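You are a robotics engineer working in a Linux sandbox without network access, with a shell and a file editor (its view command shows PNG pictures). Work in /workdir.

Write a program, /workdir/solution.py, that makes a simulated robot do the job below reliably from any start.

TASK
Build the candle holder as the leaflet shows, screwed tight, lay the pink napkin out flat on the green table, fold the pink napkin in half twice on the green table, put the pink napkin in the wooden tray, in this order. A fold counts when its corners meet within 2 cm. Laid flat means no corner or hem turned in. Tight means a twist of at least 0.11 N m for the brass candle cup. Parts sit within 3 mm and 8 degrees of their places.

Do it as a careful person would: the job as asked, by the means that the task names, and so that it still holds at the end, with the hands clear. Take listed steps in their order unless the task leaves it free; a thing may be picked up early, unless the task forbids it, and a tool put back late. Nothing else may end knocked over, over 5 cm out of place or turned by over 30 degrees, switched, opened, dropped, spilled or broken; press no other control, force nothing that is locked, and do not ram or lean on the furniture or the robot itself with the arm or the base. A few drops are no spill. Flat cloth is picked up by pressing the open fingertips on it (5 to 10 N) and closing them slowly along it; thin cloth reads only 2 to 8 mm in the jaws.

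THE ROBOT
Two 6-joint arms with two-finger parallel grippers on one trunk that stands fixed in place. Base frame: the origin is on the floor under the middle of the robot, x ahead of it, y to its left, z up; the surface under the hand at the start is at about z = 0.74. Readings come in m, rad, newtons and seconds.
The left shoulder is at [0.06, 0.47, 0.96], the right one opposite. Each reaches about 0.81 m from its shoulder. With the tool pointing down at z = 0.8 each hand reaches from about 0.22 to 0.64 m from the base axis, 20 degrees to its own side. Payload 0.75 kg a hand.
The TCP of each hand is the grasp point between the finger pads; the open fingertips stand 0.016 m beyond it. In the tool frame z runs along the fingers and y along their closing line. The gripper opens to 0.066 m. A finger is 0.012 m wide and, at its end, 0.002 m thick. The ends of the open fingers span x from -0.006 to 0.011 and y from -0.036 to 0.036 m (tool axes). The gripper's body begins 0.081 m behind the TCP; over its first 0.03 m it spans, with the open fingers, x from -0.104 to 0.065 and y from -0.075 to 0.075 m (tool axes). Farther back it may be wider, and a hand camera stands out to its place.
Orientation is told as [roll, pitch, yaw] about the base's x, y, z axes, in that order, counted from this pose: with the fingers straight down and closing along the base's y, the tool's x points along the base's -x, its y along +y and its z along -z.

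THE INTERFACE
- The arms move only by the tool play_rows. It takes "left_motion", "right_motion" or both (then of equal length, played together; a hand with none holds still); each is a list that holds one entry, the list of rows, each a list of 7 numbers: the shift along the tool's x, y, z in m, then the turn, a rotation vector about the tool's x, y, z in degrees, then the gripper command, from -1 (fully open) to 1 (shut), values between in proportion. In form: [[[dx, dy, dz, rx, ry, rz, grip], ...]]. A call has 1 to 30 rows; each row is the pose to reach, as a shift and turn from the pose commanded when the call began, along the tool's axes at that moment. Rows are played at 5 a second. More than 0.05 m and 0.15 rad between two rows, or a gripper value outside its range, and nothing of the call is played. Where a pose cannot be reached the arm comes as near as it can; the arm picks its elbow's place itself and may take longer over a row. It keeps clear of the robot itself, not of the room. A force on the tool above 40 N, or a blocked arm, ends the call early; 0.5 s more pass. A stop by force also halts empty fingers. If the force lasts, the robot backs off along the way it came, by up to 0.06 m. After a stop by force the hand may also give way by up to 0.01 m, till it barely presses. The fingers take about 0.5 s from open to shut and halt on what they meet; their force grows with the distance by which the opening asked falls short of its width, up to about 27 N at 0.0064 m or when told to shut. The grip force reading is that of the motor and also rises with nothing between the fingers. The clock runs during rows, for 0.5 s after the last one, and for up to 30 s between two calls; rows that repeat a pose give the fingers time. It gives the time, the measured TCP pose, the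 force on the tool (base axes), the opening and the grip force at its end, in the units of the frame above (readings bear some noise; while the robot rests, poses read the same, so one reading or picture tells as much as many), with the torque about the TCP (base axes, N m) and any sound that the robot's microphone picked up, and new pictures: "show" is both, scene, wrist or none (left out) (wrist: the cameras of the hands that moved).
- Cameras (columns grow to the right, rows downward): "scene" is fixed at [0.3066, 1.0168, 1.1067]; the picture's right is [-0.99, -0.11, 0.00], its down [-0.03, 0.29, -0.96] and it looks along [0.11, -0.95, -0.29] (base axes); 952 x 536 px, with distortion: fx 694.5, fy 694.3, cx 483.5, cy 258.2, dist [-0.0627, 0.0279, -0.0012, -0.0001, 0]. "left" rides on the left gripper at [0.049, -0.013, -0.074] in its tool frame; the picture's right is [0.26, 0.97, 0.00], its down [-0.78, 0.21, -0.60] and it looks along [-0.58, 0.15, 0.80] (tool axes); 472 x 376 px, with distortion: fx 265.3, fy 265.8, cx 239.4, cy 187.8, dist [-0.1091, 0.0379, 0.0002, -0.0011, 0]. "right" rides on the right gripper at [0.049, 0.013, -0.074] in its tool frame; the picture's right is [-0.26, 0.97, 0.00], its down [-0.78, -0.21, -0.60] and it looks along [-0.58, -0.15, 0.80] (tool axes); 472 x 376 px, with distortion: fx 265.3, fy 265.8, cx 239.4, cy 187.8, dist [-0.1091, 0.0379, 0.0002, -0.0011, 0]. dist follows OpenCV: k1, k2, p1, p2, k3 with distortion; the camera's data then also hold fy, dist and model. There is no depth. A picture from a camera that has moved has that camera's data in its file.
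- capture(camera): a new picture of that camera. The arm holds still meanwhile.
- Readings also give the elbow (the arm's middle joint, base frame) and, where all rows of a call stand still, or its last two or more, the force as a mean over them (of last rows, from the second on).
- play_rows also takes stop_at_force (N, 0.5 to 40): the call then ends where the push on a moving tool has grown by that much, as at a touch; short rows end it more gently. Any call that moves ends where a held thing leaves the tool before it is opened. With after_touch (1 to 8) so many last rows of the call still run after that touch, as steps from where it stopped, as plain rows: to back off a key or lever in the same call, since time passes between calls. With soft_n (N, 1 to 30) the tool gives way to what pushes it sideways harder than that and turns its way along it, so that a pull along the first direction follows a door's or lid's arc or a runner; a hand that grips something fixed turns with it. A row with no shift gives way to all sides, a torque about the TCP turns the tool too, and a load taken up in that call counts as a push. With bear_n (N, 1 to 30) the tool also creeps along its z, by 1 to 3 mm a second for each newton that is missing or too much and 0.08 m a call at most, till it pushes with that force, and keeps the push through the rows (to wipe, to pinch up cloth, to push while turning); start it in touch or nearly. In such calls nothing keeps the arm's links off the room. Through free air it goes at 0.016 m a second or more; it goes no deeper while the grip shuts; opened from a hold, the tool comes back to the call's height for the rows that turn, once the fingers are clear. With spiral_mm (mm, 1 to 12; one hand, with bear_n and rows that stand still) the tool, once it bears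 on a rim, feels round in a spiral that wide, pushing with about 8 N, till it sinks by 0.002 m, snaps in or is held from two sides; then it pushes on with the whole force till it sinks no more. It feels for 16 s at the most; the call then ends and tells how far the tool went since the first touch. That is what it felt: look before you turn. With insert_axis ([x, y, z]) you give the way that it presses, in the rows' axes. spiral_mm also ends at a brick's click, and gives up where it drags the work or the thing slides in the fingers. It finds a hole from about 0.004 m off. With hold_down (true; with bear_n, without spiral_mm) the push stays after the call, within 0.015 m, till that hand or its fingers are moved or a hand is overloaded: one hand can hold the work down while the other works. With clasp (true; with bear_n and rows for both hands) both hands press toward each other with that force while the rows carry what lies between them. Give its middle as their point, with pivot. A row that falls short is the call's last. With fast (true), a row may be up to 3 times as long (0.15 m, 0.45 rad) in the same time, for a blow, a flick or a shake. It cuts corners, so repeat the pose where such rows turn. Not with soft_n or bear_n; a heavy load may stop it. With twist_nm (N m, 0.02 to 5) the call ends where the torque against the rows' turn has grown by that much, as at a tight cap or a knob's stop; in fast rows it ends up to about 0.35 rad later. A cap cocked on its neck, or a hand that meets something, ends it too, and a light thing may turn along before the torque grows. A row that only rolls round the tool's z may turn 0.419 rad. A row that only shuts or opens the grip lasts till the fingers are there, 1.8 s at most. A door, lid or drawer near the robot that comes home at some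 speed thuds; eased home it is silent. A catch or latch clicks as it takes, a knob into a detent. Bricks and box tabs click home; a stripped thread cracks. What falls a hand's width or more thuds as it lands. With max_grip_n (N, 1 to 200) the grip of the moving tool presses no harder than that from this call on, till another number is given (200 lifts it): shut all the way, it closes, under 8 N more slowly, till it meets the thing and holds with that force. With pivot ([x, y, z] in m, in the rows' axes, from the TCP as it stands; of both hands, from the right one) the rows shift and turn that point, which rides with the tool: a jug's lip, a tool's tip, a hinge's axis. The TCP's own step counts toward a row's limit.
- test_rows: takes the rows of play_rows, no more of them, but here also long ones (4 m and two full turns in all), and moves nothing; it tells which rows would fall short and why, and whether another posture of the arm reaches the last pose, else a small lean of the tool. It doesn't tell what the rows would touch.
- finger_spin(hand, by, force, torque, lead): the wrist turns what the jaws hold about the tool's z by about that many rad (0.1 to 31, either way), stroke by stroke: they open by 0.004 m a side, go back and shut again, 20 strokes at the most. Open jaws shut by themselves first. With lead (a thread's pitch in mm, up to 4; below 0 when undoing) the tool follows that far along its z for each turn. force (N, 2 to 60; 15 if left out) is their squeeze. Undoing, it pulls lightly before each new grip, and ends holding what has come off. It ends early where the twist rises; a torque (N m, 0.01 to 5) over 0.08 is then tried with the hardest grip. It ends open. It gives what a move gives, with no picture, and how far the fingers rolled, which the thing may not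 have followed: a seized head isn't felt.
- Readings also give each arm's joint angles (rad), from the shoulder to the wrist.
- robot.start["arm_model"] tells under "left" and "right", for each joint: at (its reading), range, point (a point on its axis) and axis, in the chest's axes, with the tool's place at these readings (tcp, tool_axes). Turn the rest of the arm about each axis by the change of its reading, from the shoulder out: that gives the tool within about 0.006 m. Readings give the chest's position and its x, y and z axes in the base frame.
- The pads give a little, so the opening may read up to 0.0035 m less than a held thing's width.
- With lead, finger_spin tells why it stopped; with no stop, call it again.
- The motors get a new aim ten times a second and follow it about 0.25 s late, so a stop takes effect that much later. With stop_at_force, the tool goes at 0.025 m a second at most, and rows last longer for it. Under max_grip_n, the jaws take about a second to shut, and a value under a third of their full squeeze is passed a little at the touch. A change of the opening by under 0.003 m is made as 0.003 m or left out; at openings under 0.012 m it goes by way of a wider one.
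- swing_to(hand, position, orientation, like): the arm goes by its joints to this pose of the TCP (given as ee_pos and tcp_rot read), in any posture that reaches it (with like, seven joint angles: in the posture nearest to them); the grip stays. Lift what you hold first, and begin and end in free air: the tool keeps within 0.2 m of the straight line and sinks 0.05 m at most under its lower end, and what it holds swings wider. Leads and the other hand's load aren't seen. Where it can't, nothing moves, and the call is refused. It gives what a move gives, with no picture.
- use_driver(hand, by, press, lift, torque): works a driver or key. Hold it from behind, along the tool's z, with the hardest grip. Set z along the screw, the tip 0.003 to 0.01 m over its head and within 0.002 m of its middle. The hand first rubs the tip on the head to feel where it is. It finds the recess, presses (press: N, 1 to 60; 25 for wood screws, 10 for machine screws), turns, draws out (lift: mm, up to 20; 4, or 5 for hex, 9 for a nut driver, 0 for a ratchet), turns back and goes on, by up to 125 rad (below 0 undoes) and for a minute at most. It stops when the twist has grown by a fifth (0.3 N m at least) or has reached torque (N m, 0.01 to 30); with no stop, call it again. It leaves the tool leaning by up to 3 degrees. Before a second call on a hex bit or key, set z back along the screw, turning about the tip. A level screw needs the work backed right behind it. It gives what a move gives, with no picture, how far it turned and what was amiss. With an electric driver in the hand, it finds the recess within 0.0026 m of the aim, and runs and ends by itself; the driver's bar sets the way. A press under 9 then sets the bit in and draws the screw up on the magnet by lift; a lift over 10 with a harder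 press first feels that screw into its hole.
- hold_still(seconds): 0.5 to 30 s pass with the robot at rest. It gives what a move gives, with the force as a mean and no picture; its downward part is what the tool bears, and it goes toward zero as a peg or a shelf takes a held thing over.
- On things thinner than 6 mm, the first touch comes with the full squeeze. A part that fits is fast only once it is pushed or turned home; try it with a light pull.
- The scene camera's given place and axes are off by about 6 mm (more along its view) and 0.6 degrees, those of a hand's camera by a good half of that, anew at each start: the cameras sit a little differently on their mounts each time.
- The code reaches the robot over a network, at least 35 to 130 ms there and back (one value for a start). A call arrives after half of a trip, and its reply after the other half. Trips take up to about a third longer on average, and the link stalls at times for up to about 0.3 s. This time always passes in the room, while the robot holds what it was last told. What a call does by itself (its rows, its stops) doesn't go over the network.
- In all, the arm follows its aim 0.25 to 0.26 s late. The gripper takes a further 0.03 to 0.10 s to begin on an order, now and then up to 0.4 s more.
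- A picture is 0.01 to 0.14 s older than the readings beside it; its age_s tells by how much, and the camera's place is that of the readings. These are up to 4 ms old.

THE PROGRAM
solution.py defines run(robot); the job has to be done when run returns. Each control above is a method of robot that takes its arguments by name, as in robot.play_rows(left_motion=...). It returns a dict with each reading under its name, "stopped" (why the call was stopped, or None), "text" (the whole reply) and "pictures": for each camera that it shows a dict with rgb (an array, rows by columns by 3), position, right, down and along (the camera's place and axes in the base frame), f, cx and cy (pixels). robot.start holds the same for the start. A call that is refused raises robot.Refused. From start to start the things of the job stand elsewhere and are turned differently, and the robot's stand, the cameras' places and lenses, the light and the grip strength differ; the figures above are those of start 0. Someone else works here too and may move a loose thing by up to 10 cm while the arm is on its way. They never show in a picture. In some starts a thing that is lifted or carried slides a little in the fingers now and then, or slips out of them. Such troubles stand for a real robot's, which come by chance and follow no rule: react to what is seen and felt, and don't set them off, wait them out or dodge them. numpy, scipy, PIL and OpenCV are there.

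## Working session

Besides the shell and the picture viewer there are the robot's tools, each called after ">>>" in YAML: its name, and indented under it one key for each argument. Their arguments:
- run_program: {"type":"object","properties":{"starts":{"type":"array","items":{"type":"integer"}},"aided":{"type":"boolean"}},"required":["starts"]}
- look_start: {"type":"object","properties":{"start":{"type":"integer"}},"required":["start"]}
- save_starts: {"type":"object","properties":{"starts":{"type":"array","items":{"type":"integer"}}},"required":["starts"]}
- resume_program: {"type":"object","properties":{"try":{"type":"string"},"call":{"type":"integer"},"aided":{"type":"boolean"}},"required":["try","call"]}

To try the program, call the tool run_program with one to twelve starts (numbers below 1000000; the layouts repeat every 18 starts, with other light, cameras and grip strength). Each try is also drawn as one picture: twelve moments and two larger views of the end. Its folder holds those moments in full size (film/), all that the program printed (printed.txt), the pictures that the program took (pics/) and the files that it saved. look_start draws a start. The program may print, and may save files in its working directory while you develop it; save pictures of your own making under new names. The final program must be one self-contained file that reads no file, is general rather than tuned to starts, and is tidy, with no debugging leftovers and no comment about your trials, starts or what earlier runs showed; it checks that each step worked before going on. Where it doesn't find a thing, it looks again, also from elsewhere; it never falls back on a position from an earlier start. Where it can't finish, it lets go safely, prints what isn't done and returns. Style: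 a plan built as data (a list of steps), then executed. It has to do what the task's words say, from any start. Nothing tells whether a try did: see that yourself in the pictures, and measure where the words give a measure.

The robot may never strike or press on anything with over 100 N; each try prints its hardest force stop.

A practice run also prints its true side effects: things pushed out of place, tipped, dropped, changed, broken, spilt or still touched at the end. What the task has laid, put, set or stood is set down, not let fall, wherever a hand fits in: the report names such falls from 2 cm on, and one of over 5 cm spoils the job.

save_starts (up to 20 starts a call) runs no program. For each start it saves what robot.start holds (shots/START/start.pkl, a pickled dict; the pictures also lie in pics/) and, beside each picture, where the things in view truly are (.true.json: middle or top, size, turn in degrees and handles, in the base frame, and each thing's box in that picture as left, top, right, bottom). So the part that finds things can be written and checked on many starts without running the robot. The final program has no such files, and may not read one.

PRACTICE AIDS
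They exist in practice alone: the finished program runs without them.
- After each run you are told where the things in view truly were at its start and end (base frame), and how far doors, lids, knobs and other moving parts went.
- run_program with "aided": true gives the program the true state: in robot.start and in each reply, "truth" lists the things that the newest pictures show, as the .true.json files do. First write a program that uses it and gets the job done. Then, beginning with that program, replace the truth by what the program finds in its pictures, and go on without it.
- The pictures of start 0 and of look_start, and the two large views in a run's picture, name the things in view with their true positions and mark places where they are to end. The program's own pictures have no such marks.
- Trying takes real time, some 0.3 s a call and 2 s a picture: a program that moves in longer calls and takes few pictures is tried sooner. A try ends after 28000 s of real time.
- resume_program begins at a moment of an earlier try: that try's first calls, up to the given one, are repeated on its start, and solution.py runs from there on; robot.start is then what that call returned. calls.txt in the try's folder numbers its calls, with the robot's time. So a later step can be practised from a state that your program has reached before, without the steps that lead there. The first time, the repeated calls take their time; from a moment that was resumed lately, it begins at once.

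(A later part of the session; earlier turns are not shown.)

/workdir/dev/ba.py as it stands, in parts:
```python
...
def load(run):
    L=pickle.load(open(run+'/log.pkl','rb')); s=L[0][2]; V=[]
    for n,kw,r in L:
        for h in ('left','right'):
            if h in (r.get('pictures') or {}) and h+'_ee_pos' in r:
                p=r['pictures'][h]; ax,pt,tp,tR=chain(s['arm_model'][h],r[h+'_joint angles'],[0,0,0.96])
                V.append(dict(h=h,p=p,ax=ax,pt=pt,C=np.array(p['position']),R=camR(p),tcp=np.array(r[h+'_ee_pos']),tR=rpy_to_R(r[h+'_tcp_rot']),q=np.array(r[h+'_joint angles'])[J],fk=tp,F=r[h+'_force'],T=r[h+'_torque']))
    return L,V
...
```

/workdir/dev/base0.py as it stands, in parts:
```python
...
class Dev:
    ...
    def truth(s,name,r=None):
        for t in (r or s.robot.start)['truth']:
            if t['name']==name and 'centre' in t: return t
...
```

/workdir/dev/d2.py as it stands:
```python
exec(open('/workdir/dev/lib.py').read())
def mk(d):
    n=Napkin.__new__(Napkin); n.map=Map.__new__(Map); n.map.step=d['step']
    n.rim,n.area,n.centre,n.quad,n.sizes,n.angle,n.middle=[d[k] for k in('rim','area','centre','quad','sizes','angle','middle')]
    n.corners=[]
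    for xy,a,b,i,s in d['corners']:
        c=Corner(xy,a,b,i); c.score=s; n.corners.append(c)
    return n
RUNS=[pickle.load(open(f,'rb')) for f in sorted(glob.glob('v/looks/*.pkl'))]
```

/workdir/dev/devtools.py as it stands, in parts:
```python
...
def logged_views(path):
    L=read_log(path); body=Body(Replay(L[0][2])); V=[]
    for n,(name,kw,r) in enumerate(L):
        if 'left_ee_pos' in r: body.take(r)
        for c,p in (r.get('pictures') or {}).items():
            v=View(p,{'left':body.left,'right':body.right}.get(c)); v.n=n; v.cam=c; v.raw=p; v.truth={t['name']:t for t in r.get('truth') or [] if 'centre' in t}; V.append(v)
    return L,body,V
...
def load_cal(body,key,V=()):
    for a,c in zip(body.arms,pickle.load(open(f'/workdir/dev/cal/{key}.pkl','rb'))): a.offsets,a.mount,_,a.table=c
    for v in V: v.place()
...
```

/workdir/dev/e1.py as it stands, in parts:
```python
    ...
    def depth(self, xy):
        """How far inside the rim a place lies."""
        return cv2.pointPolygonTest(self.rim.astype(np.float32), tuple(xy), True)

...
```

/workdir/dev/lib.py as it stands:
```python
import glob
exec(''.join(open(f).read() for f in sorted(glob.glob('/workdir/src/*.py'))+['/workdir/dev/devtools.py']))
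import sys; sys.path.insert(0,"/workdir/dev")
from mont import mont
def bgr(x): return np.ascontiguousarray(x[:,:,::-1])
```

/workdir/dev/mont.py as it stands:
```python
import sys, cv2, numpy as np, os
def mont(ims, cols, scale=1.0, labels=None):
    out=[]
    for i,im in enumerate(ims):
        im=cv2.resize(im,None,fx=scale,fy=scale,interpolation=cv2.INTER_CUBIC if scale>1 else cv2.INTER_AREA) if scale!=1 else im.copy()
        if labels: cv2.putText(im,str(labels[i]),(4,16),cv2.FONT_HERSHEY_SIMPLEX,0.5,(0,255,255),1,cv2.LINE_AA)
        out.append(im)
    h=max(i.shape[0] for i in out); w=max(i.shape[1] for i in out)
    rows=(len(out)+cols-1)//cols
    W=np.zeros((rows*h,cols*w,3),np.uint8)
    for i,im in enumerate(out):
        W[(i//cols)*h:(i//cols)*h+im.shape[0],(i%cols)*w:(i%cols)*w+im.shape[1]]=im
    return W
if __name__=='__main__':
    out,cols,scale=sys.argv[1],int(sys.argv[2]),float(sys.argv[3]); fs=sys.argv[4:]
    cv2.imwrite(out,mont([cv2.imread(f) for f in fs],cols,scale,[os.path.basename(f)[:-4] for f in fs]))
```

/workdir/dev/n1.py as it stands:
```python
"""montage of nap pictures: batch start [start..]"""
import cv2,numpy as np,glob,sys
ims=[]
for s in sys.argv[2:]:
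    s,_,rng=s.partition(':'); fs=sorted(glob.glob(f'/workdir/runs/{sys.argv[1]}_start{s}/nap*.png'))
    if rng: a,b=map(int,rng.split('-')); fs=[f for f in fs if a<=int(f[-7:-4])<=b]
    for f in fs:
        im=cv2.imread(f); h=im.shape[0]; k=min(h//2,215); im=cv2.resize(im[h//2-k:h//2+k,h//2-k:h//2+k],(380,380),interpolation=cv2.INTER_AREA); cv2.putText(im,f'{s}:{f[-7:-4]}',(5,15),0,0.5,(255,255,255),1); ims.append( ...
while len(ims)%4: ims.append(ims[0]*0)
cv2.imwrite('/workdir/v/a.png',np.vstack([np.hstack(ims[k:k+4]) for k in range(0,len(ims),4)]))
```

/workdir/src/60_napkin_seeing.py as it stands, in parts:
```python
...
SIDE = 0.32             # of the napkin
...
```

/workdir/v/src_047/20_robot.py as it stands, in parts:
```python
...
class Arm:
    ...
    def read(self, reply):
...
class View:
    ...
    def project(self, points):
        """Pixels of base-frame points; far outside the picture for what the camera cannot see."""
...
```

View /workdir/v/a.png

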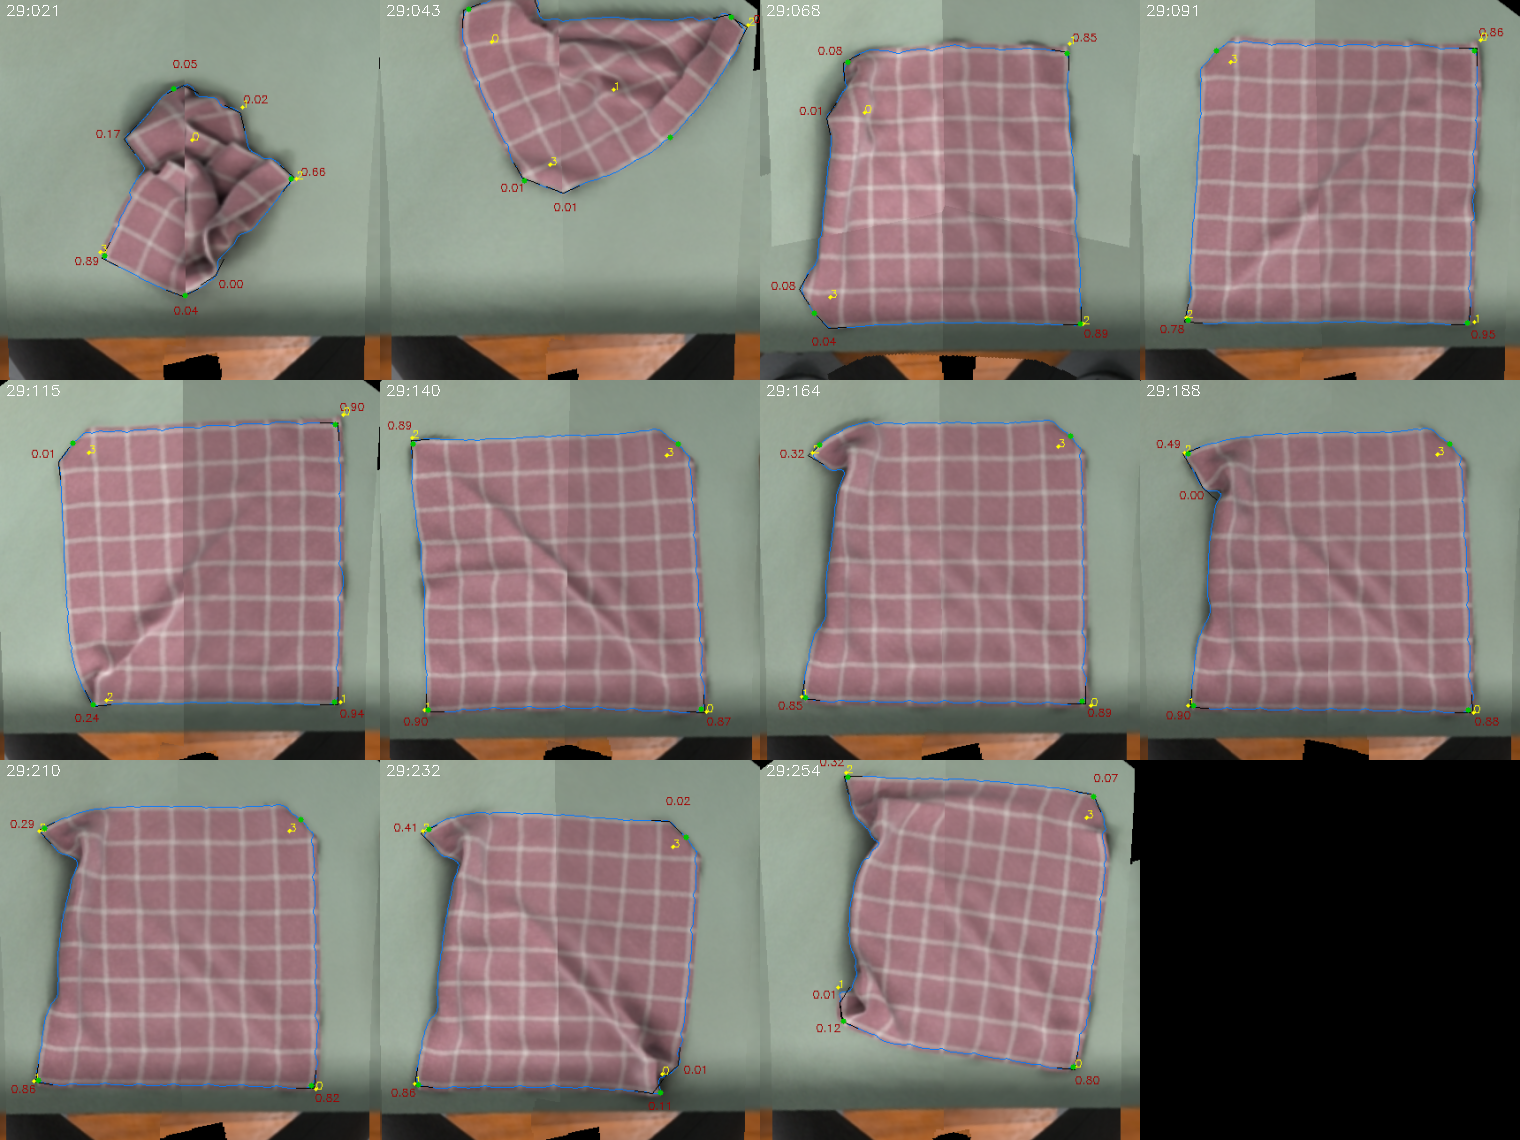

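```bash
cd /workdir; grep -E '^W (carried|sweep|pinch)|^LOOK' runs/048_start29/dev.txt | sed -n 7,60p | cut -c1-220; cat shots/11/pics/*scene*.true.json | python3 -c "
import json,sys
d=json.load(sys.stdin)
d=d if isinstance(d,list) else d.get('things',d)
for t in d:
    if 'napkin' in str(t.get('name')): print(t)"
```

```text
LOOK 43 rt 246 area 0.447 [204. 172. 153. 297.] [298. 271.] [219. 318.] [ 24.  11.  20. 105.] True 0.43 0.777 [[544, 120, 1], [490, -18, 1], [563, -170, 1], [405, 54, 1]]
W sweep -1 338 0 0.69 3.11 [55, 31] [0.3869 0.0355] [ 0.5357 -0.1443]
W pinch [13, 9] [0.0123, 0.0123] [0.0021, 0.0021] [0.0021, 0.0021]
W carried [0.0021, 0.0021] [[589, 123, 41], [632, -111, 21], [623, -91, 284], [639, 90, 310]]
W carried [0.0021, 0.0018] [[503, 104, 1], [558, -129, 4], [274, -101, 14], [308, 73, 1]]
W carried [0.0021, 0.0018] [[503, 104, 1], [558, -129, 4], [272, -103, 2], [309, 80, 0]]
LOOK 68 rt 390 area 0.859 [287. 301. 306. 248.] [410. 396.] [319. 316.] [26.  4.  1. 14.] True 0.85 0.772 [[482, 111, 1], [560, -121, 4], [243, -136, 1], [273, 150, 1]]
W sweep -1 309 0 1.63 6.95 [34, 31] [ 0.2759 -0.1207] [ 0.5178 -0.1068]
W pinch [12, 13] [0.0138, 0.0138] [0.0021, 0.012] [0.0021, 0.012]
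W carried [0.0021, 0.012] [[658, -131, 16], [622, -108, 266], [628, 104, 277], [619, 142, 56]]
W carried [0.0021, 0.012] [[582, -171, 8], [274, -115, 11], [293, 110, 1], [552, 112, 1]]
W carried [0.0021, 0.012] [[581, -173, 6], [274, -111, 2], [290, 109, 0], [552, 112, 1]]
LOOK 91 rt 510 area 0.969 [307. 316. 307. 292.] [445. 418.] [323. 323.] [ 3.  3.  9. 18.] True 0.96 0.751 [[561, -156, 9], [242, -149, 5], [247, 177, 1], [536, 127, 1]]
W sweep -1 321 0 -0.0 4.47 [34, 31] [0.2519 0.1428] [ 0.2517 -0.1114]
W pinch [21, 19] [0.0153, 0.0147] [0.0021, 0.0021] [0.0021, 0.0018]
W carried [0.0018, 0.0018] [[642, -155, 1], [635, -100, 262], [635, 94, 263], [644, 138, 19]]
W carried [0.0018, 0.0018] [[596, -169, 4], [284, -107, 0], [286, 95, 0], [560, 124, 1]]
W carried [0.0018, 0.0018] [[594, -169, 3], [284, -104, 1], [291, 79, 0], [558, 124, 1]]
LOOK 115 rt 630 area 0.945 [297. 274. 314. 298.] [419. 417.] [321. 319.] [15.  4.  9. 19.] True 0.94 0.757 [[572, -165, 5], [247, -162, 4], [249, 103, 1], [529, 123, 1]]
W sweep -1 321 0 1.56 4.01 [31, 31] [ 0.277 -0.147] [ 0.53  -0.149]
W pinch [14, 13] [0.0132, 0.0135] [0.0021, 0.0021] [0.0018, 0.0021]
W carried [0.0018, 0.0021] [[619, -99, 285], [630, 115, 264], [626, 156, 39], [618, -139, 62]]
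W carried [0.0018, 0.0021] [[283, -117, 3], [290, 125, 1], [550, 179, 1], [547, -110, 1]]
W carried [0.0018, 0.0021] [[280, -104, 0], [293, 111, 3], [550, 179, 1], [547, -110, 1]]
LOOK 140 rt 757 area 0.948 [302. 309. 301. 300.] [413. 444.] [322. 322.] [ 2.  6. 20.  8.] True 0.95 0.753 [[242, -163, 2], [244, 156, 5], [552, 170, 1], [532, -118, 1]]
W sweep -1 316 0 -0.0 4.37 [34, 31] [0.2551 0.1193] [ 0.2543 -0.128 ]
W pinch [12, 18] [0.0132, 0.0135] [0.0024, 0.0021] [0.0024, 0.0021]
W carried [0.0021, 0.0021] [[624, -117, 276], [625, 108, 268], [618, 148, 33], [627, -140, 53]]
W carried [0.0021, 0.0021] [[282, -110, 3], [288, 106, 4], [554, 157, 4], [534, -119, 1]]
W carried [0.0021, 0.0018] [[281, -105, 1], [287, 106, 1], [553, 157, 4], [534, -119, 1]]
LOOK 164 rt 856 area 0.906 [286. 313. 301. 284.] [421. 416.] [322. 320.] [12.  5. 21.  3.] True 0.92 0.765 [[245, -156, 2], [255, 171, 5], [531, 159, 5], [538, -119, 1]]
W sweep -1 322 0 -0.01 5.61 [34, 31] [0.2613 0.1349] [ 0.2592 -0.1173]
W pinch [15, 12] [0.0141, 0.0132] [0.0021, 0.0021] [0.0021, 0.0021]
W carried [0.0018, 0.0021] [[624, -114, 269], [628, 103, 260], [639, 151, 27], [634, -140, 48]]
W carried [0.0018, 0.0021] [[290, -112, 1], [288, 114, 2], [571, 171, 5], [552, -113, 1]]
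W carried [0.0021, 0.0021] [[287, -110, 0], [285, 107, 1], [567, 172, 4], [552, -113, 1]]
LOOK 188 rt 954 area 0.913 [285. 312. 302. 296.] [415. 430.] [323. 320.] [14.  5. 20.  3.] True 0.91 0.766 [[241, -164, 2], [249, 159, 5], [535, 163, 3], [533, -123, 1]]
W sweep -1 319 0 -0.01 5.51 [31, 31] [0.2569 0.1241] [ 0.2535 -0.1288]
W pinch [12, 18] [0.0126, 0.0141] [0.0024, 0.0021] [0.0021, 0.0021]
W carried [0.0021, 0.0021] [[622, -112, 262], [627, 104, 267], [629, 166, 39], [632, -124, 37]]
W carried [0.0021, 0.0021] [[278, -123, 3], [291, 104, 2], [563, 162, 7], [539, -117, 1]]
W carried [0.0021, 0.0021] [[278, -110, 1], [289, 110, 1], [562, 162, 7], [539, -117, 1]]
LOOK 210 rt 1047 area 0.904 [285. 310. 301. 290.] [419. 420.] [321. 318.] [13.  8. 21.  1.] True 0.91 0.767 [[240, -150, 3], [249, 169, 5], [532, 163, 6], [532, -120, 1]]
W sweep -1 317 0 -0.01 5.24 [34, 31] [0.2561 0.1324] [ 0.2535 -0.1157]
W pinch [13, 12] [0.012, 0.0114] [0.0021, 0.0021] [0.0021, 0.0021]
W carried [0.0021, 0.0021] [[621, -114, 262], [625, 103, 267], [619, 163, 41], [628, -123, 35]]
W carried [0.0021, 0.0021] [[284, -106, 0], [292, 106, 5], [554, 167, 9], [533, -112, 1]]
W carried [0.0021, 0.0021] [[293, -91, 0], [285, 109, 1], [554, 167, 8], [533, -112, 1]]
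LOOK 232 rt 1154 area 0.854 [289. 274. 291. 291.] [412. 397.] [315. 309.] [10. 15. 21.  2.] True 0.86 0.766 [[256, -107, 1], [245, 173, 6], [531, 164, 4], [513, -119, 1]]
W sweep 1 287 0 -0.01 3.87 [34, 31] [0.5343 0.1302] [ 0.5312 -0.0843]
W pinch [12, 16] [0.0111, 0.0132] [0.0024, 0.0021] [0.0024, 0.0015]
W carried [0.0024, 0.0015] [[206, -116, 20], [233, 137, 48], [218, 101, 291], [191, -119, 270]]
W carried [0.0024, 0.0015] [[233, -120, 9], [352, 127, 1], [544, 101, 13], [506, -102, 1]]
W carried [0.0024, 0.0015] [[238, -124, 9], [351, 127, 1], [551, 101, 1], [514, -102, 1]]
{'name': 'pink napkin', 'centre': [0.395, 0.024, 0.756], 'corners': [[0.267, 0.035, 0.761], [0.392, -0.087, 0.741], [0.496, 0.056, 0.751], [0.309, 0.135, 0.741]], 'top_z': 0.796, 'own_corners': [[0.436, 0.031, 0.741], [0.473, -0.026, 0.748], [0.392, -0.087, 0.741], [0.309, 0.135, 0.741]], 'lies_open': 0.31, 'box': [457, 225, 592, 295]}
```

```bash
cd /workdir; cat > dev/n2.py <<'E'
"""crop around true corner k in the pictures: run k n..."""
exec(open('/workdir/dev/lib.py').read())
L,b,V=logged_views('runs/'+sys.argv[1]); load_cal(b,sys.argv[1].split('start')[1],V); k=int(sys.argv[2]); lo,hi=int(sys.argv[3]),int(sys.argv[4]); ims=[];names=[]
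for v in V:
    if not lo<=v.n<=hi or 'pink napkin' not in v.truth: continue
    p=v.project(np.array(v.truth['pink napkin']['own_corners'][k]))
    if not (10<p[0]<v.size[0]-10 and 10<p[1]<v.size[1]-10): continue
    r=55; im=cv2.getRectSubPix(bgr(v.rgb),(2*r,2*r),tuple(map(float,p))); im=cv2.resize(im,None,fx=3.2,fy=3.2,interpolation=cv2.INTER_CUBIC); cv2.circle(im,(int(r*3.2),int(r*3.2)),2,(0,255,255),-1); ims.append(im); names.append(f'{v.n}{v.cam[0]}')
cv2.imwrite('v/a.png',mont(ims[:16],4,1,names))
E
python3 dev/n2.py 048_start29 3 70 165
```

```text
(no output)
```

View /workdir/v/a.png

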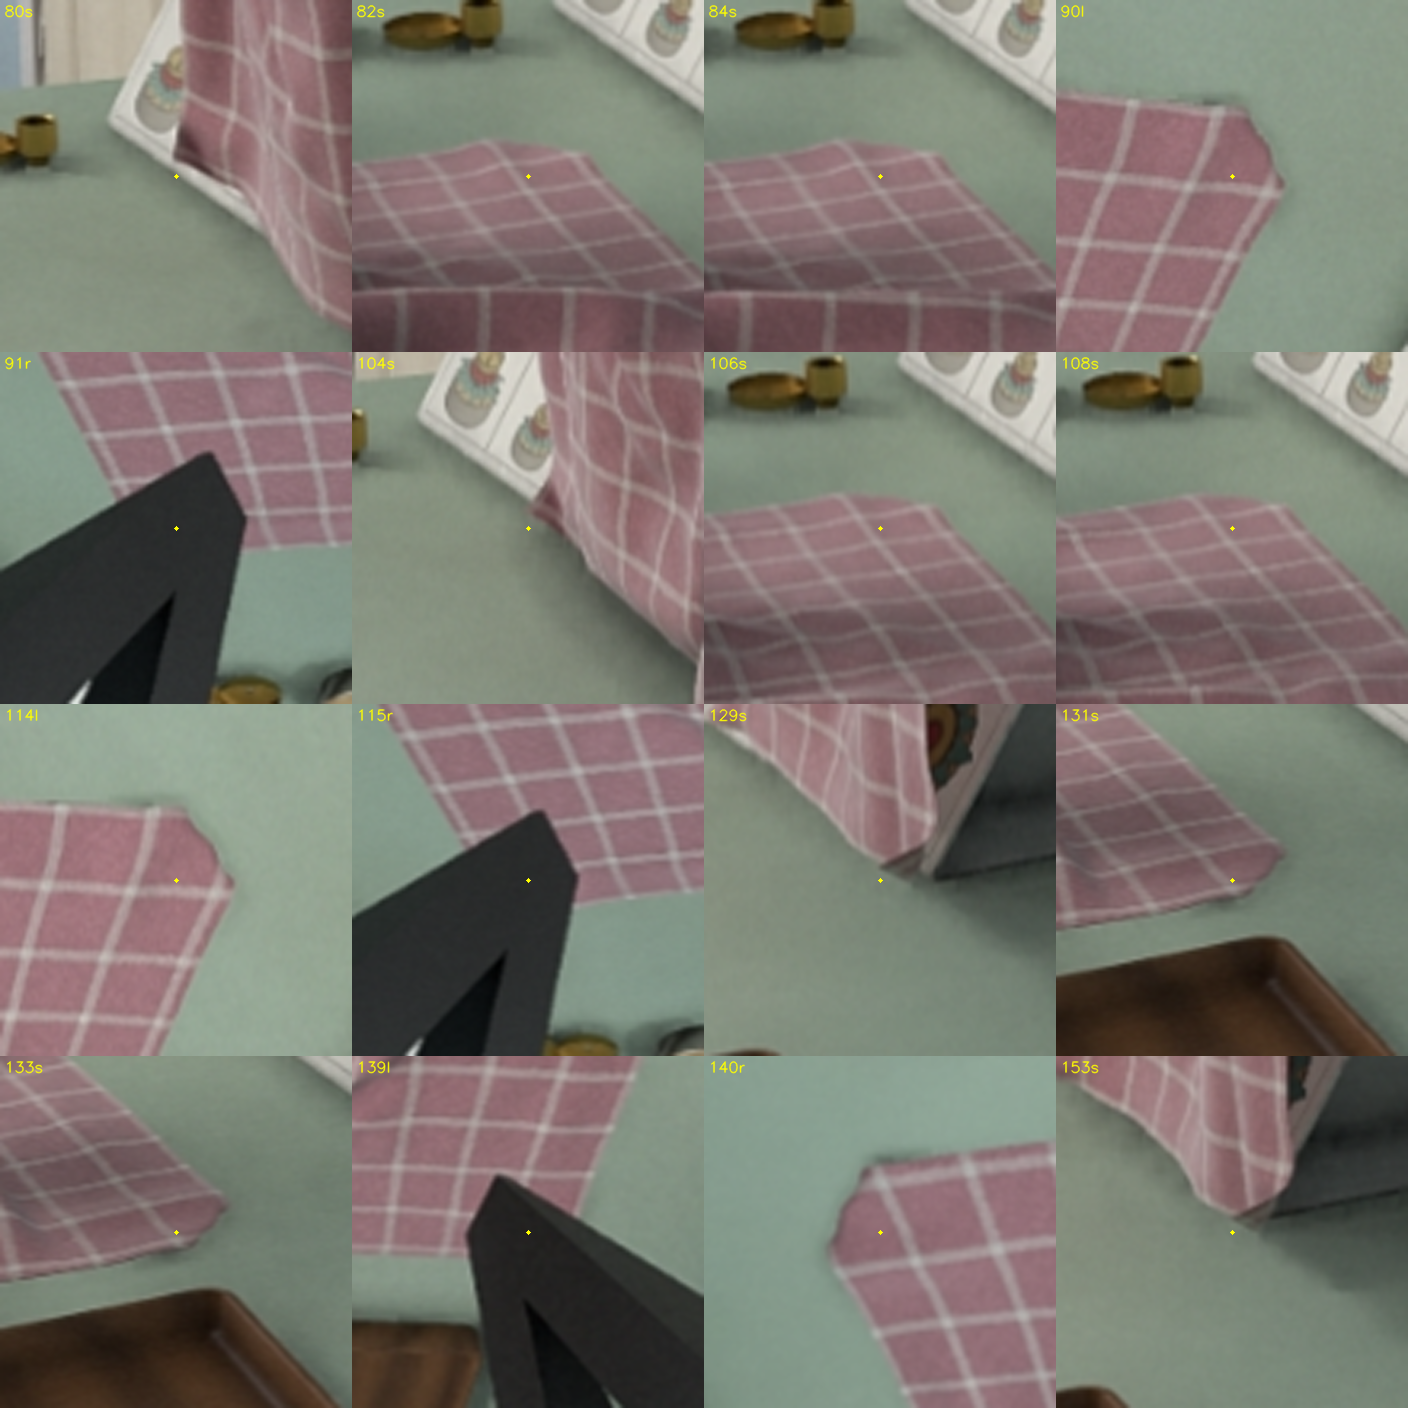

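```bash
cd /workdir; ls v/looks | cut -d_ -f1 | uniq -c; (python3 dev/d1.py 047,048 0 & python3 dev/d1.py 047,048 1; wait) 2>&1 | tail -3; cat > dev/d7.py <<'E'
"""per-corner tuck depth through the sweeps"""
exec(open('/workdir/dev/d2.py').read())
for run in RUNS:
    if not run or run[0]['run'][:3]<sys.argv[1] or run[0]['run'][:3]>sys.argv[2]: continue
    print(run[0]['run']); row=[]
    for d in run:
        n=mk(d); t=d['true']; sw=[a for a in d['acts'] if a.startswith('W sweep')]
        if not d['acts'] and row: continue
        act='sq' if any(a.startswith('W square') for a in d['acts']) else ('N' if sw[-1].split()[2]=='-1' else 'F') if sw else '-'
        lead=set()
        if act in 'NF': lead=set(np.argsort(t[:,0]*(1 if act=='N' else -1))[:2])
        dep=[round(1000*n.depth(c[:2])) for c in t]
        up=np.sign(np.cross(t[1,:2]-t[0,:2],t[2,:2]-t[1,:2]))
        row.append(f"{act}{'^' if up>0 else 'v'}{n.area/SIDE**2*100:.0f}("+','.join((str(x) if x>6 else '.')+('*' if k in lead else '') for k,x in enumerate(dep))+')')
    print('    '+' '.join(row))
E
python3 dev/d7.py 040 048 2>/dev/null
```

```text
     12 040
     11 044
     12 045
     12 047
040_start11
    -v29(50,.,.,.) Nv100(.,.,.*,.*) sqv102(.,.,.,.)
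040_start15
    -v25(48,10,12,.) Nv52(27*,.,.,.*) Fv85(.,11*,.*,.) Nv84(.*,.,.,25*) sqv90(.,.,.,30) sqv95(.,.,.,23) sqv95(.,.,.,21) sqv96(.,.,.,21) Fv98(.,11*,.*,21) Nv95(.*,10,.,20*) Nv83(.*,11,.,34*) sqv82(.,11,.,22)
040_start22
    -v33(48,.,.,.) Nv98(.,.,.*,.*)
040_start29
    -v29(50,.,.,.) Nv32(50,.,.*,.*) Nv80(.,.,.*,.*) sqv76(.,.,.,.) Fv90(.*,.*,.,.) Nv99(.,.,.*,.*)
040_start33
    -v25(46,9,13,.) Nv65(57*,.,.,28*) Fv97(.,.*,.*,21) Nv89(.*,.,.,18*) sqv87(.,.,.,19) sqv97(.,.,.,19) sqv96(.,.,.,19) sqv97(.,.,.,19) Fv97(.,.*,.*,18) Nv95(.*,.,.,.*) sqv99(.,.,.,.)
040_start4
    -v33(48,.,.,.) Nv92(.,.,.*,.*) sqv95(.,.,.,.) sqv98(.,.,.,.)
040_start40
    -v33(46,.,.,.) Nv91(.,.,.*,.*) sqv99(.,.,.,.)
040_start47
    -v30(52,.,.,.) Nv96(.,.,.*,.*) sqv93(.,.,11,.) sqv98(.,.,11,.) sqv96(.,.,7,.) sqv99(.,.,.,.)
040_start51
    -v25(46,9,10,.) Nv63(51*,.,.,.*) Fv78(.,.*,.*,9) Nv73(.*,.,.,18*) Fv83(.,.*,.*,.) Nv88(.*,.,12,.*) sqv84(.,.,13,.) sqv82(.,.,9,.) Fv87(.,.*,.*,.) Nv88(.*,.,7,.*) sqv85(.,.,.,.) sqv84(.,.,.,.) Fv88(.,.*,.*,.)
040_start58
    -v33(49,.,.,.) Nv99(.,.,.*,.*)
040_start65
    -v29(52,.,.,.) Nv96(.,.,10*,.*) sqv99(9,.,.,.)
040_start69
    -v25(47,10,13,.) Nv63(33*,.,.,.*) Fv79(.,.*,.*,.) Nv99(.*,.,.,.*)
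044_start0
    -v32(31,.,20,.) Nv96(.,.,.*,.*) sqv99(.,.,.,.) Nv99(.,.,.*,.*) Fv99(.*,.*,.,.)
044_start1
    -v36(39,.,.,.) Nv97(.,.,.*,19*) sqv97(.,.,.,21) sqv96(.,.,.,21) sqv98(.,.,.,19) sqv97(.,.,.,17) Fv97(.*,.*,.,15) sqv95(.,.,.,17) sqv97(.,.,.,17) sqv97(.,.,.,17) sqv98(.,.,.,17) Fv99(.*,.*,.,17) sqv98(.,.,.,17) Nv98(.,.*,9*,20) Nv95(.,.*,7*,20) Fv96(.*,.,.,31*) Nv93(.,.*,.*,24) Nv91(.,.*,.*,24) Fv85(.*,.,.,15*)
044_start10
    -v35(46,.,.,.) Nv91(31,.,.*,.*) sqv90(21,.,.,.) sqv88(8,.,.,.) Fv92(.*,.*,.,.) Fv97(.*,.*,.,.) sqv101(.,.,.,.)
044_start11
    -v29(50,.,.,.) Nv32(50,.,.*,.*) F^43(30*,59,.*,.) Nv77(.,.,.*,.*) Fv97(.*,.*,.,.) sqv100(.,.,.,.) N^48(.,10*,.*,.) N^47(.,.*,.*,.) F^49(.,.,.*,.*) F^48(.,.*,.*,.)
044_start15
    -v25(48,10,14,.) Nv35(.*,.,.,42*) Fv45(.*,30*,.,35) Nv89(.,.,.*,34*) Nv97(.,.*,.*,36) sqv91(.,.,.,36) sqv95(.,.,.,37) sqv92(.,.,.,36) sqv92(.,.,.,37) Fv91(.*,.,.,38*) Nv91(.,.*,.*,15) Fv90(.*,.,.,16*) Fv86(.*,.,.,20*) Nv86(.,.*,.*,20)
044_start22
    -v33(48,.,.,.) Nv98(.,.,.*,.*) sqv99(.,.,.,.)
044_start29
    -v29(50,.,.,.) Nv96(.,.,.*,.*) sqv98(.,.,.,.)
044_start3
    -v55(51,.,.,8) Fv95(.,.*,.*,7) sqv97(.,.,.,8)
044_start33
    -v25(46,9,13,.) Nv58(24*,.,.,19*) Fv71(35,35*,.*,.) Nv93(.,.,.*,.*) Nv91(.,.,.*,.*) Nv97(.,.,.*,.*) sqv100(.,.,.,.)
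044_start4
    -v33(49,.,.,.) Nv98(.,.,.*,.*) sqv100(.,.,.,.)
044_start8
    -v35(36,.,14,.) Nv85(.,.,.*,.*) Fv92(.*,11*,.,.) sqv98(.,9,.,.) Nv52(.,12*,18*,.) Nv50(.,.,.*,15*) Fv48(.,.*,.*,17) Fv99(.*,.*,15,.) Fv93(.*,.*,.,.)
045_start0
    -v32(31,.,19,.) Nv92(.,.,21*,.*) sqv89(.,.,13,.) sqv99(.,.,.,.)
045_start10
    -v35(46,.,.,.) Nv93(.,.,.*,23*) Fv82(.*,.*,.,21) Nv84(.,.,.*,21*) Nv88(.,.,.*,22*) Fv98(.*,.*,.,22) Fv99(.*,.*,.,23)
045_start11
    -v29(50,.,.,.) Nv88(.,.,.*,.*) Fv91(.*,.*,.,.) Nv102(.,.,.*,.*)
045_start22
    -v33(48,.,.,.) Nv98(.,.,.*,.*)
045_start29
    -v29(50,.,.,.) Nv95(.,.,.*,.*) sqv98(.,.,.,.) sqv96(.,.,.,.) sqv100(.,.,.,.)
045_start3
    -v49(51,.,.,14) Nv96(.,.,.*,.*) sqv98(.,.,.,.) Fv91(.*,.*,.,10) Nv94(14,.,.*,.*) sqv94(8,.,.,.)
045_start4
    -v33(49,.,.,.) Nv98(.,.,.*,.*)
045_start40
    -v33(48,.,.,.) Nv99(.,.,.*,.*)
045_start47
    -v30(52,.,.,.) Nv69(.,.,.*,.*) Fv92(.*,.,.,.*) sqv99(.,.,.,.)
045_start58
    -v33(49,.,.,.) Nv93(.,.,.*,.*) Nv92(.,.,.*,.*) Fv93(.*,.*,.,.) Nv100(.,.,.*,.*)
045_start65
    -v30(51,.,.,.) Nv92(.,.,.*,.*) Fv96(.*,.*,.,.) sqv101(.,.,.,.)
045_start8
    -v35(36,.,15,.) Nv91(.,41,.*,.*) Nv97(.*,.,.,.*) sqv99(.,.,.,.)
047_start0
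    -v32(32,.,19,.) Nv97(.,.,16*,.*) sqv97(.,.,16,.) Nv49(.*,.,.,.*) F^30(.*,37*,.,14) F^31(.*,.,.*,25) Nv60(.*,.,20,35*)
047_start1
    -v36(42,.,.,.) Nv94(.,.,.*,.*) Nv100(.,.,.*,.*)
047_start10
    -v35(46,.,.,.) Nv94(39,.,.*,.*) sqv62(29,.,7,.) Fv54(21*,.*,11,.) Fv73(.*,.*,.,.) Nv98(.,.*,10*,19) Nv94(.,.*,.*,19) Nv97(.,.*,.*,19) Fv97(.*,.,.,19*) Nv95(.,.*,.*,19) Fv97(.*,.,.,.*) sqv99(.,.,.,.)
047_start15
    -v25(47,10,12,.) Nv39(29*,.,.,49*) Fv76(38,.*,.*,.) Nv90(19*,18,.,.*) sqv82(17,17,.,.) Fv84(15,17*,.*,.) Nv86(.*,.,.,.*) Fv86(.,.*,.*,.) Fv91(7,.*,.*,.) sqv87(.,.,.,.) Nv87(.*,.,.,.*)
047_start22
    -v33(48,.,.,.) Nv99(.,.,.*,.*)
047_start29
    -v29(50,.,.,.) Nv97(.,.,.*,.*) sqv98(.,.,.,.)
047_start33
    -v25(46,9,13,.) Nv42(.,.,29*,22*) Fv60(.*,.*,.,41) Nv57(.,.,.*,41*)
047_start4
    -v33(49,.,.,.) Nv97(.,.,.*,.*) Nv42(7,.*,.*,.) Fv45(.,.*,51,.*)
047_start40
    -v33(47,.,.,.) Nv98(.,.,.*,.*)
047_start51
    -v25(47,9,10,.) Nv41(9*,.,.,10*) Fv92(.,.*,.*,.) sqv65(.,.,.,.) Fv91(.,.*,.*,.) sqv57(.,.,.,.) Nv51(.*,.,.,26*) Fv78(.,.*,11*,9) Nv83(.*,.,25,27*) Fv81(.,.*,15*,27)
047_start58
    -v33(49,.,.,.) Nv98(.,.,.*,.*) Nv50(.,.,.*,.*)
047_start69
    -v25(48,10,13,.) Nv33(.,16,28*,25*) Fv25(.*,26*,15,.) F^26(.*,24*,.,7) F^35(.*,34,.*,.) Nv70(.,.,12*,.*) Nv96(.,.,.*,.*) sqv98(.,.,.,.)
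048_start1
    -v35(41,.,.,.) Nv95(10,.,.*,.*) Nv94(8,.,.*,.*) Nv100(.,.,.*,.*) Nv99(.,.,.*,.*) F^51(.,.*,.*,.) Nv48(.*,.,.*,.) Nv51(.*,.,.*,.)
048_start10
    -v35(46,.,.,.) Nv87(12,.,.*,.*) Nv100(.,.*,.*,.)
048_start11
    -v29(50,.,.,.) F^41(48,29*,.*,10) Nv81(24,.,.*,18*) Nv80(.,.*,.*,34) Nv94(.,.*,24*,10) Fv61(26*,31,.,.*) Nv77(21,39*,.*,.) Fv63(75*,33*,.,24) Nv87(26,.,.*,10*) Fv97(.*,.*,.,7) Nv90(14,.,.*,42*)
048_start15
    -v25(47,10,13,.) N^29(46*,.,.,26*) Fv35(19,.*,.*,25) Nv54(40,24,.*,.*) Nv70(41,.,.*,.*) Fv96(.,.*,.*,.) Fv98(.,8*,.*,.) Nv97(.*,10,.,.*) Nv95(.*,10,.,.*) sqv90(.,11,.,.) sqv89(.,11,.,.) sqv95(.,10,.,.)
048_start22
    -v33(48,.,.,.) Nv94(16,.,.*,.*) Nv99(.,.,.*,.*) Fv95(.*,.*,.,.) Fv84(.*,.*,.,.) Nv98(.,.,.*,.*) Nv101(.,.,.*,.*) Fv46(.,.*,.*,21) N^38(.,.*,.,.*)
048_start29
    -v29(50,.,.,.) F^45(29*,81,.*,26) Nv88(45,.,.*,25*) Nv97(.,.*,.*,20) Nv94(.,.*,.*,20) Nv95(.*,.*,.,19) Nv91(.*,.*,.,19) Nv91(.*,.*,.,18) Nv90(.*,.*,.,18) Nv85(.*,.*,.,18) Fv83(.,.,.*,18*)
048_start4
    -v33(49,.,.,.) Nv97(.,.,.*,.*) Fv84(.*,.*,.,.) Nv101(.,.,.*,.*)
048_start40
    -v33(47,.,.,.) Nv97(.,.,.*,.*) Fv99(.*,.*,.,.) Fv49(.,.*,.*,75) Fv52(.*,.*,.,48) Nv81(.*,.,34,15*) Nv79(.*,.,30,14*) Nv79(.*,.,32,22*) Nv97(.*,.*,.,28)
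048_start47
    -v30(52,.,.,.) F^43(28*,84,.*,16) Nv74(8,.,.*,17*) Nv79(36,.,7*,19*) Fv77(.,.*,8*,.) Nv77(18*,.*,.,10) Fv76(.,.*,.*,15) Nv87(21*,.*,.,13) Nv90(.,.*,.*,.) sqv87(9,.,.,.)
048_start51
    -v25(46,9,11,.) Nv58(72*,.,.,.*) Fv68(49,33*,.*,.) Fv73(7,37*,.*,.) Nv92(.,36,.*,.*) Nv88(.*,.,.,.*) sqv96(.,.,.,.) Fv93(.,.*,.*,.) sqv97(.,.,.,.) Nv100(.*,.,.,.*) Nv101(.*,.,.,.*)
048_start58
    -v33(49,.,.,.) Nv99(.,.,.*,.*) Fv47(.*,.,71,.*) Fv85(.*,.*,.,.) Nv101(.,.,.*,.*) Nv102(.,.,.*,.*) Fv81(.*,.*,.,.) Fv88(.*,.*,.,.) Fv86(.*,.*,.,.) Nv92(.,.*,21*,.)
048_start65
    -v30(52,.,.,.) F^36(.*,21,.*,14) Nv54(56,.,.*,8*) Fv84(.,.*,.*,.) Fv88(.,.*,.*,.) Fv82(.,.*,.*,.) Nv75(19*,.*,.,.) Fv88(.,.*,.*,7) Fv89(.,.*,.*,7) Fv87(.,.*,.*,.) Nv86(.*,.*,.,.)
```

```bash
cd /workdir; python3 dev/n1.py 048 65:110-260 58:170-270
```

```text
(no output)
```

View /workdir/v/a.png

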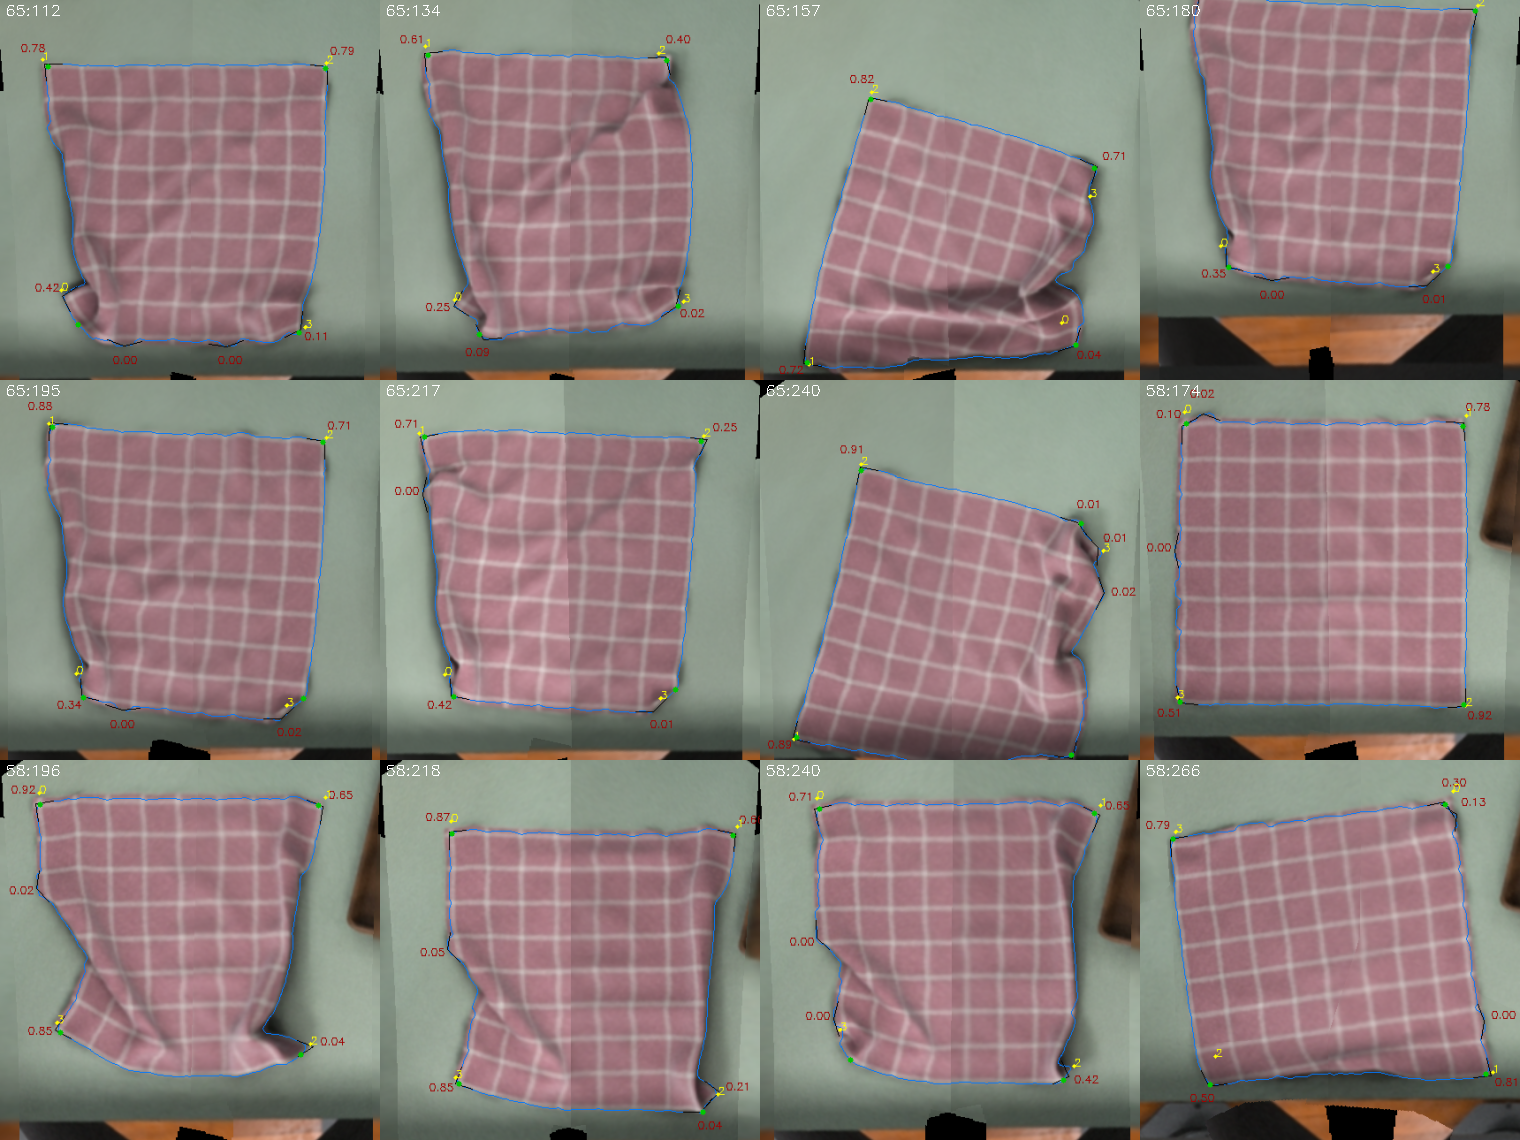

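```bash
cd /workdir; grep -E '^W (carried|sweep|pinch)|^LOOK|capture scene' runs/048_start58/dev.txt | awk '/LOOK 152/,/LOOK 218/' | cut -c1-220; cat > dev/n3.py <<'E'
"""scene pictures, cropped: run n..."""
exec(open('/workdir/dev/lib.py').read())
ims=[];names=[];last=None
for a in sys.argv[2:]:
    r,n=a.split(':')
    if r!=last: L,b,V=logged_views(f'runs/{sys.argv[1]}_start{r}'); last=r
    for v in V:
        if v.n==int(n) and v.cam=='scene': ims.append(bgr(v.rgb)[40:480,200:800]); names.append(a)
cv2.imwrite('v/a.png',mont(ims,3,0.85,names))
E
```

```text
LOOK 152 rt 814 area 1.008 [310. 319. 314. 315.] [445. 444.] [325. 333.] [4. 5. 4. 8.] True 0.98 0.748 [[566, 210, 2], [572, -108, 4], [245, -113, 1], [246, 209, 6]]
W sweep -1 322 0 0.01 6.85 [31, 34] [0.2517 0.1749] [ 0.2533 -0.0805]
W pinch [10, 23] [0.0135, 0.0131] [0.0021, 0.002] [0.0021, 0.002]
  [163] capture scene
W carried [0.0021, 0.002] [[625, 225, 20], [656, -83, 1], [631, -33, 266], [624, 153, 277]]
  [165] capture scene
W carried [0.0021, 0.002] [[597, 232, 3], [608, -90, 4], [288, -54, 1], [291, 165, 1]]
  [167] capture scene
W carried [0.0021, 0.0018] [[588, 235, 3], [605, -89, 4], [285, -44, 1], [286, 167, 1]]
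LOOK 174 rt 917 area 1.021 [315. 321. 315. 313.] [446. 448.] [330. 331.] [6. 3. 4. 6.] True 1.0 0.747 [[578, 213, 2], [574, -106, 4], [246, -105, 1], [255, 221, 3]]
W sweep 1 332 0 0.0 3.77 [55, 31] [0.555  0.1749] [ 0.5558 -0.0709]
W pinch [15, 13] [0.0124, 0.0132] [0.0021, 0.0023] [0.0018, 0.0019]
  [185] capture scene
W carried [0.0018, 0.0019] [[221, 179, 280], [203, -44, 269], [201, -78, 19], [179, 226, 41]]
  [187] capture scene
W carried [0.0018, 0.0019] [[546, 190, 7], [559, -39, 31], [303, -73, 1], [308, 197, 3]]
  [189] capture scene
W carried [0.0018, 0.0019] [[555, 182, 11], [562, -40, 1], [302, -76, 1], [315, 202, 4]]
LOOK 196 rt 1018 area 0.805 [259. 273. 283. 315.] [389. 409.] [317. 323.] [ 7.  1. 14. 13.] True 0.81 0.782 [[583, 227, 4], [578, -97, 3], [299, -80, 1], [323, 207, 3]]
W sweep 1 328 0 0.0 8.69 [31, 43] [0.5638 0.1962] [ 0.5649 -0.0529]
W pinch [8, 13] [0.014, 0.014] [0.0022, 0.0022] [0.0019, 0.0019]
  [207] capture scene
W carried [0.0019, 0.0019] [[225, 158, 290], [206, -42, 269], [214, -68, 29], [193, 225, 44]]
  [209] capture scene
W carried [0.0019, 0.0019] [[554, 167, 6], [541, -55, 8], [260, -96, 1], [283, 201, 4]]
  [211] capture scene
W carried [0.0019, 0.0019] [[561, 166, 1], [552, -46, 1], [264, -100, 1], [284, 202, 3]]
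LOOK 218 rt 1116 area 0.876 [284. 277. 315. 318.] [419. 424.] [322. 323.] [5. 1. 8. 6.] True 0.86 0.767 [[578, 202, 1], [572, -122, 2], [269, -100, 1], [288, 197, 4]]
```

```bash
cd /workdir; python3 dev/n3.py 048 58:163 58:165 58:167 58:185 58:187 58:189 58:207 58:209 58:211
```

```text
(no output)
```

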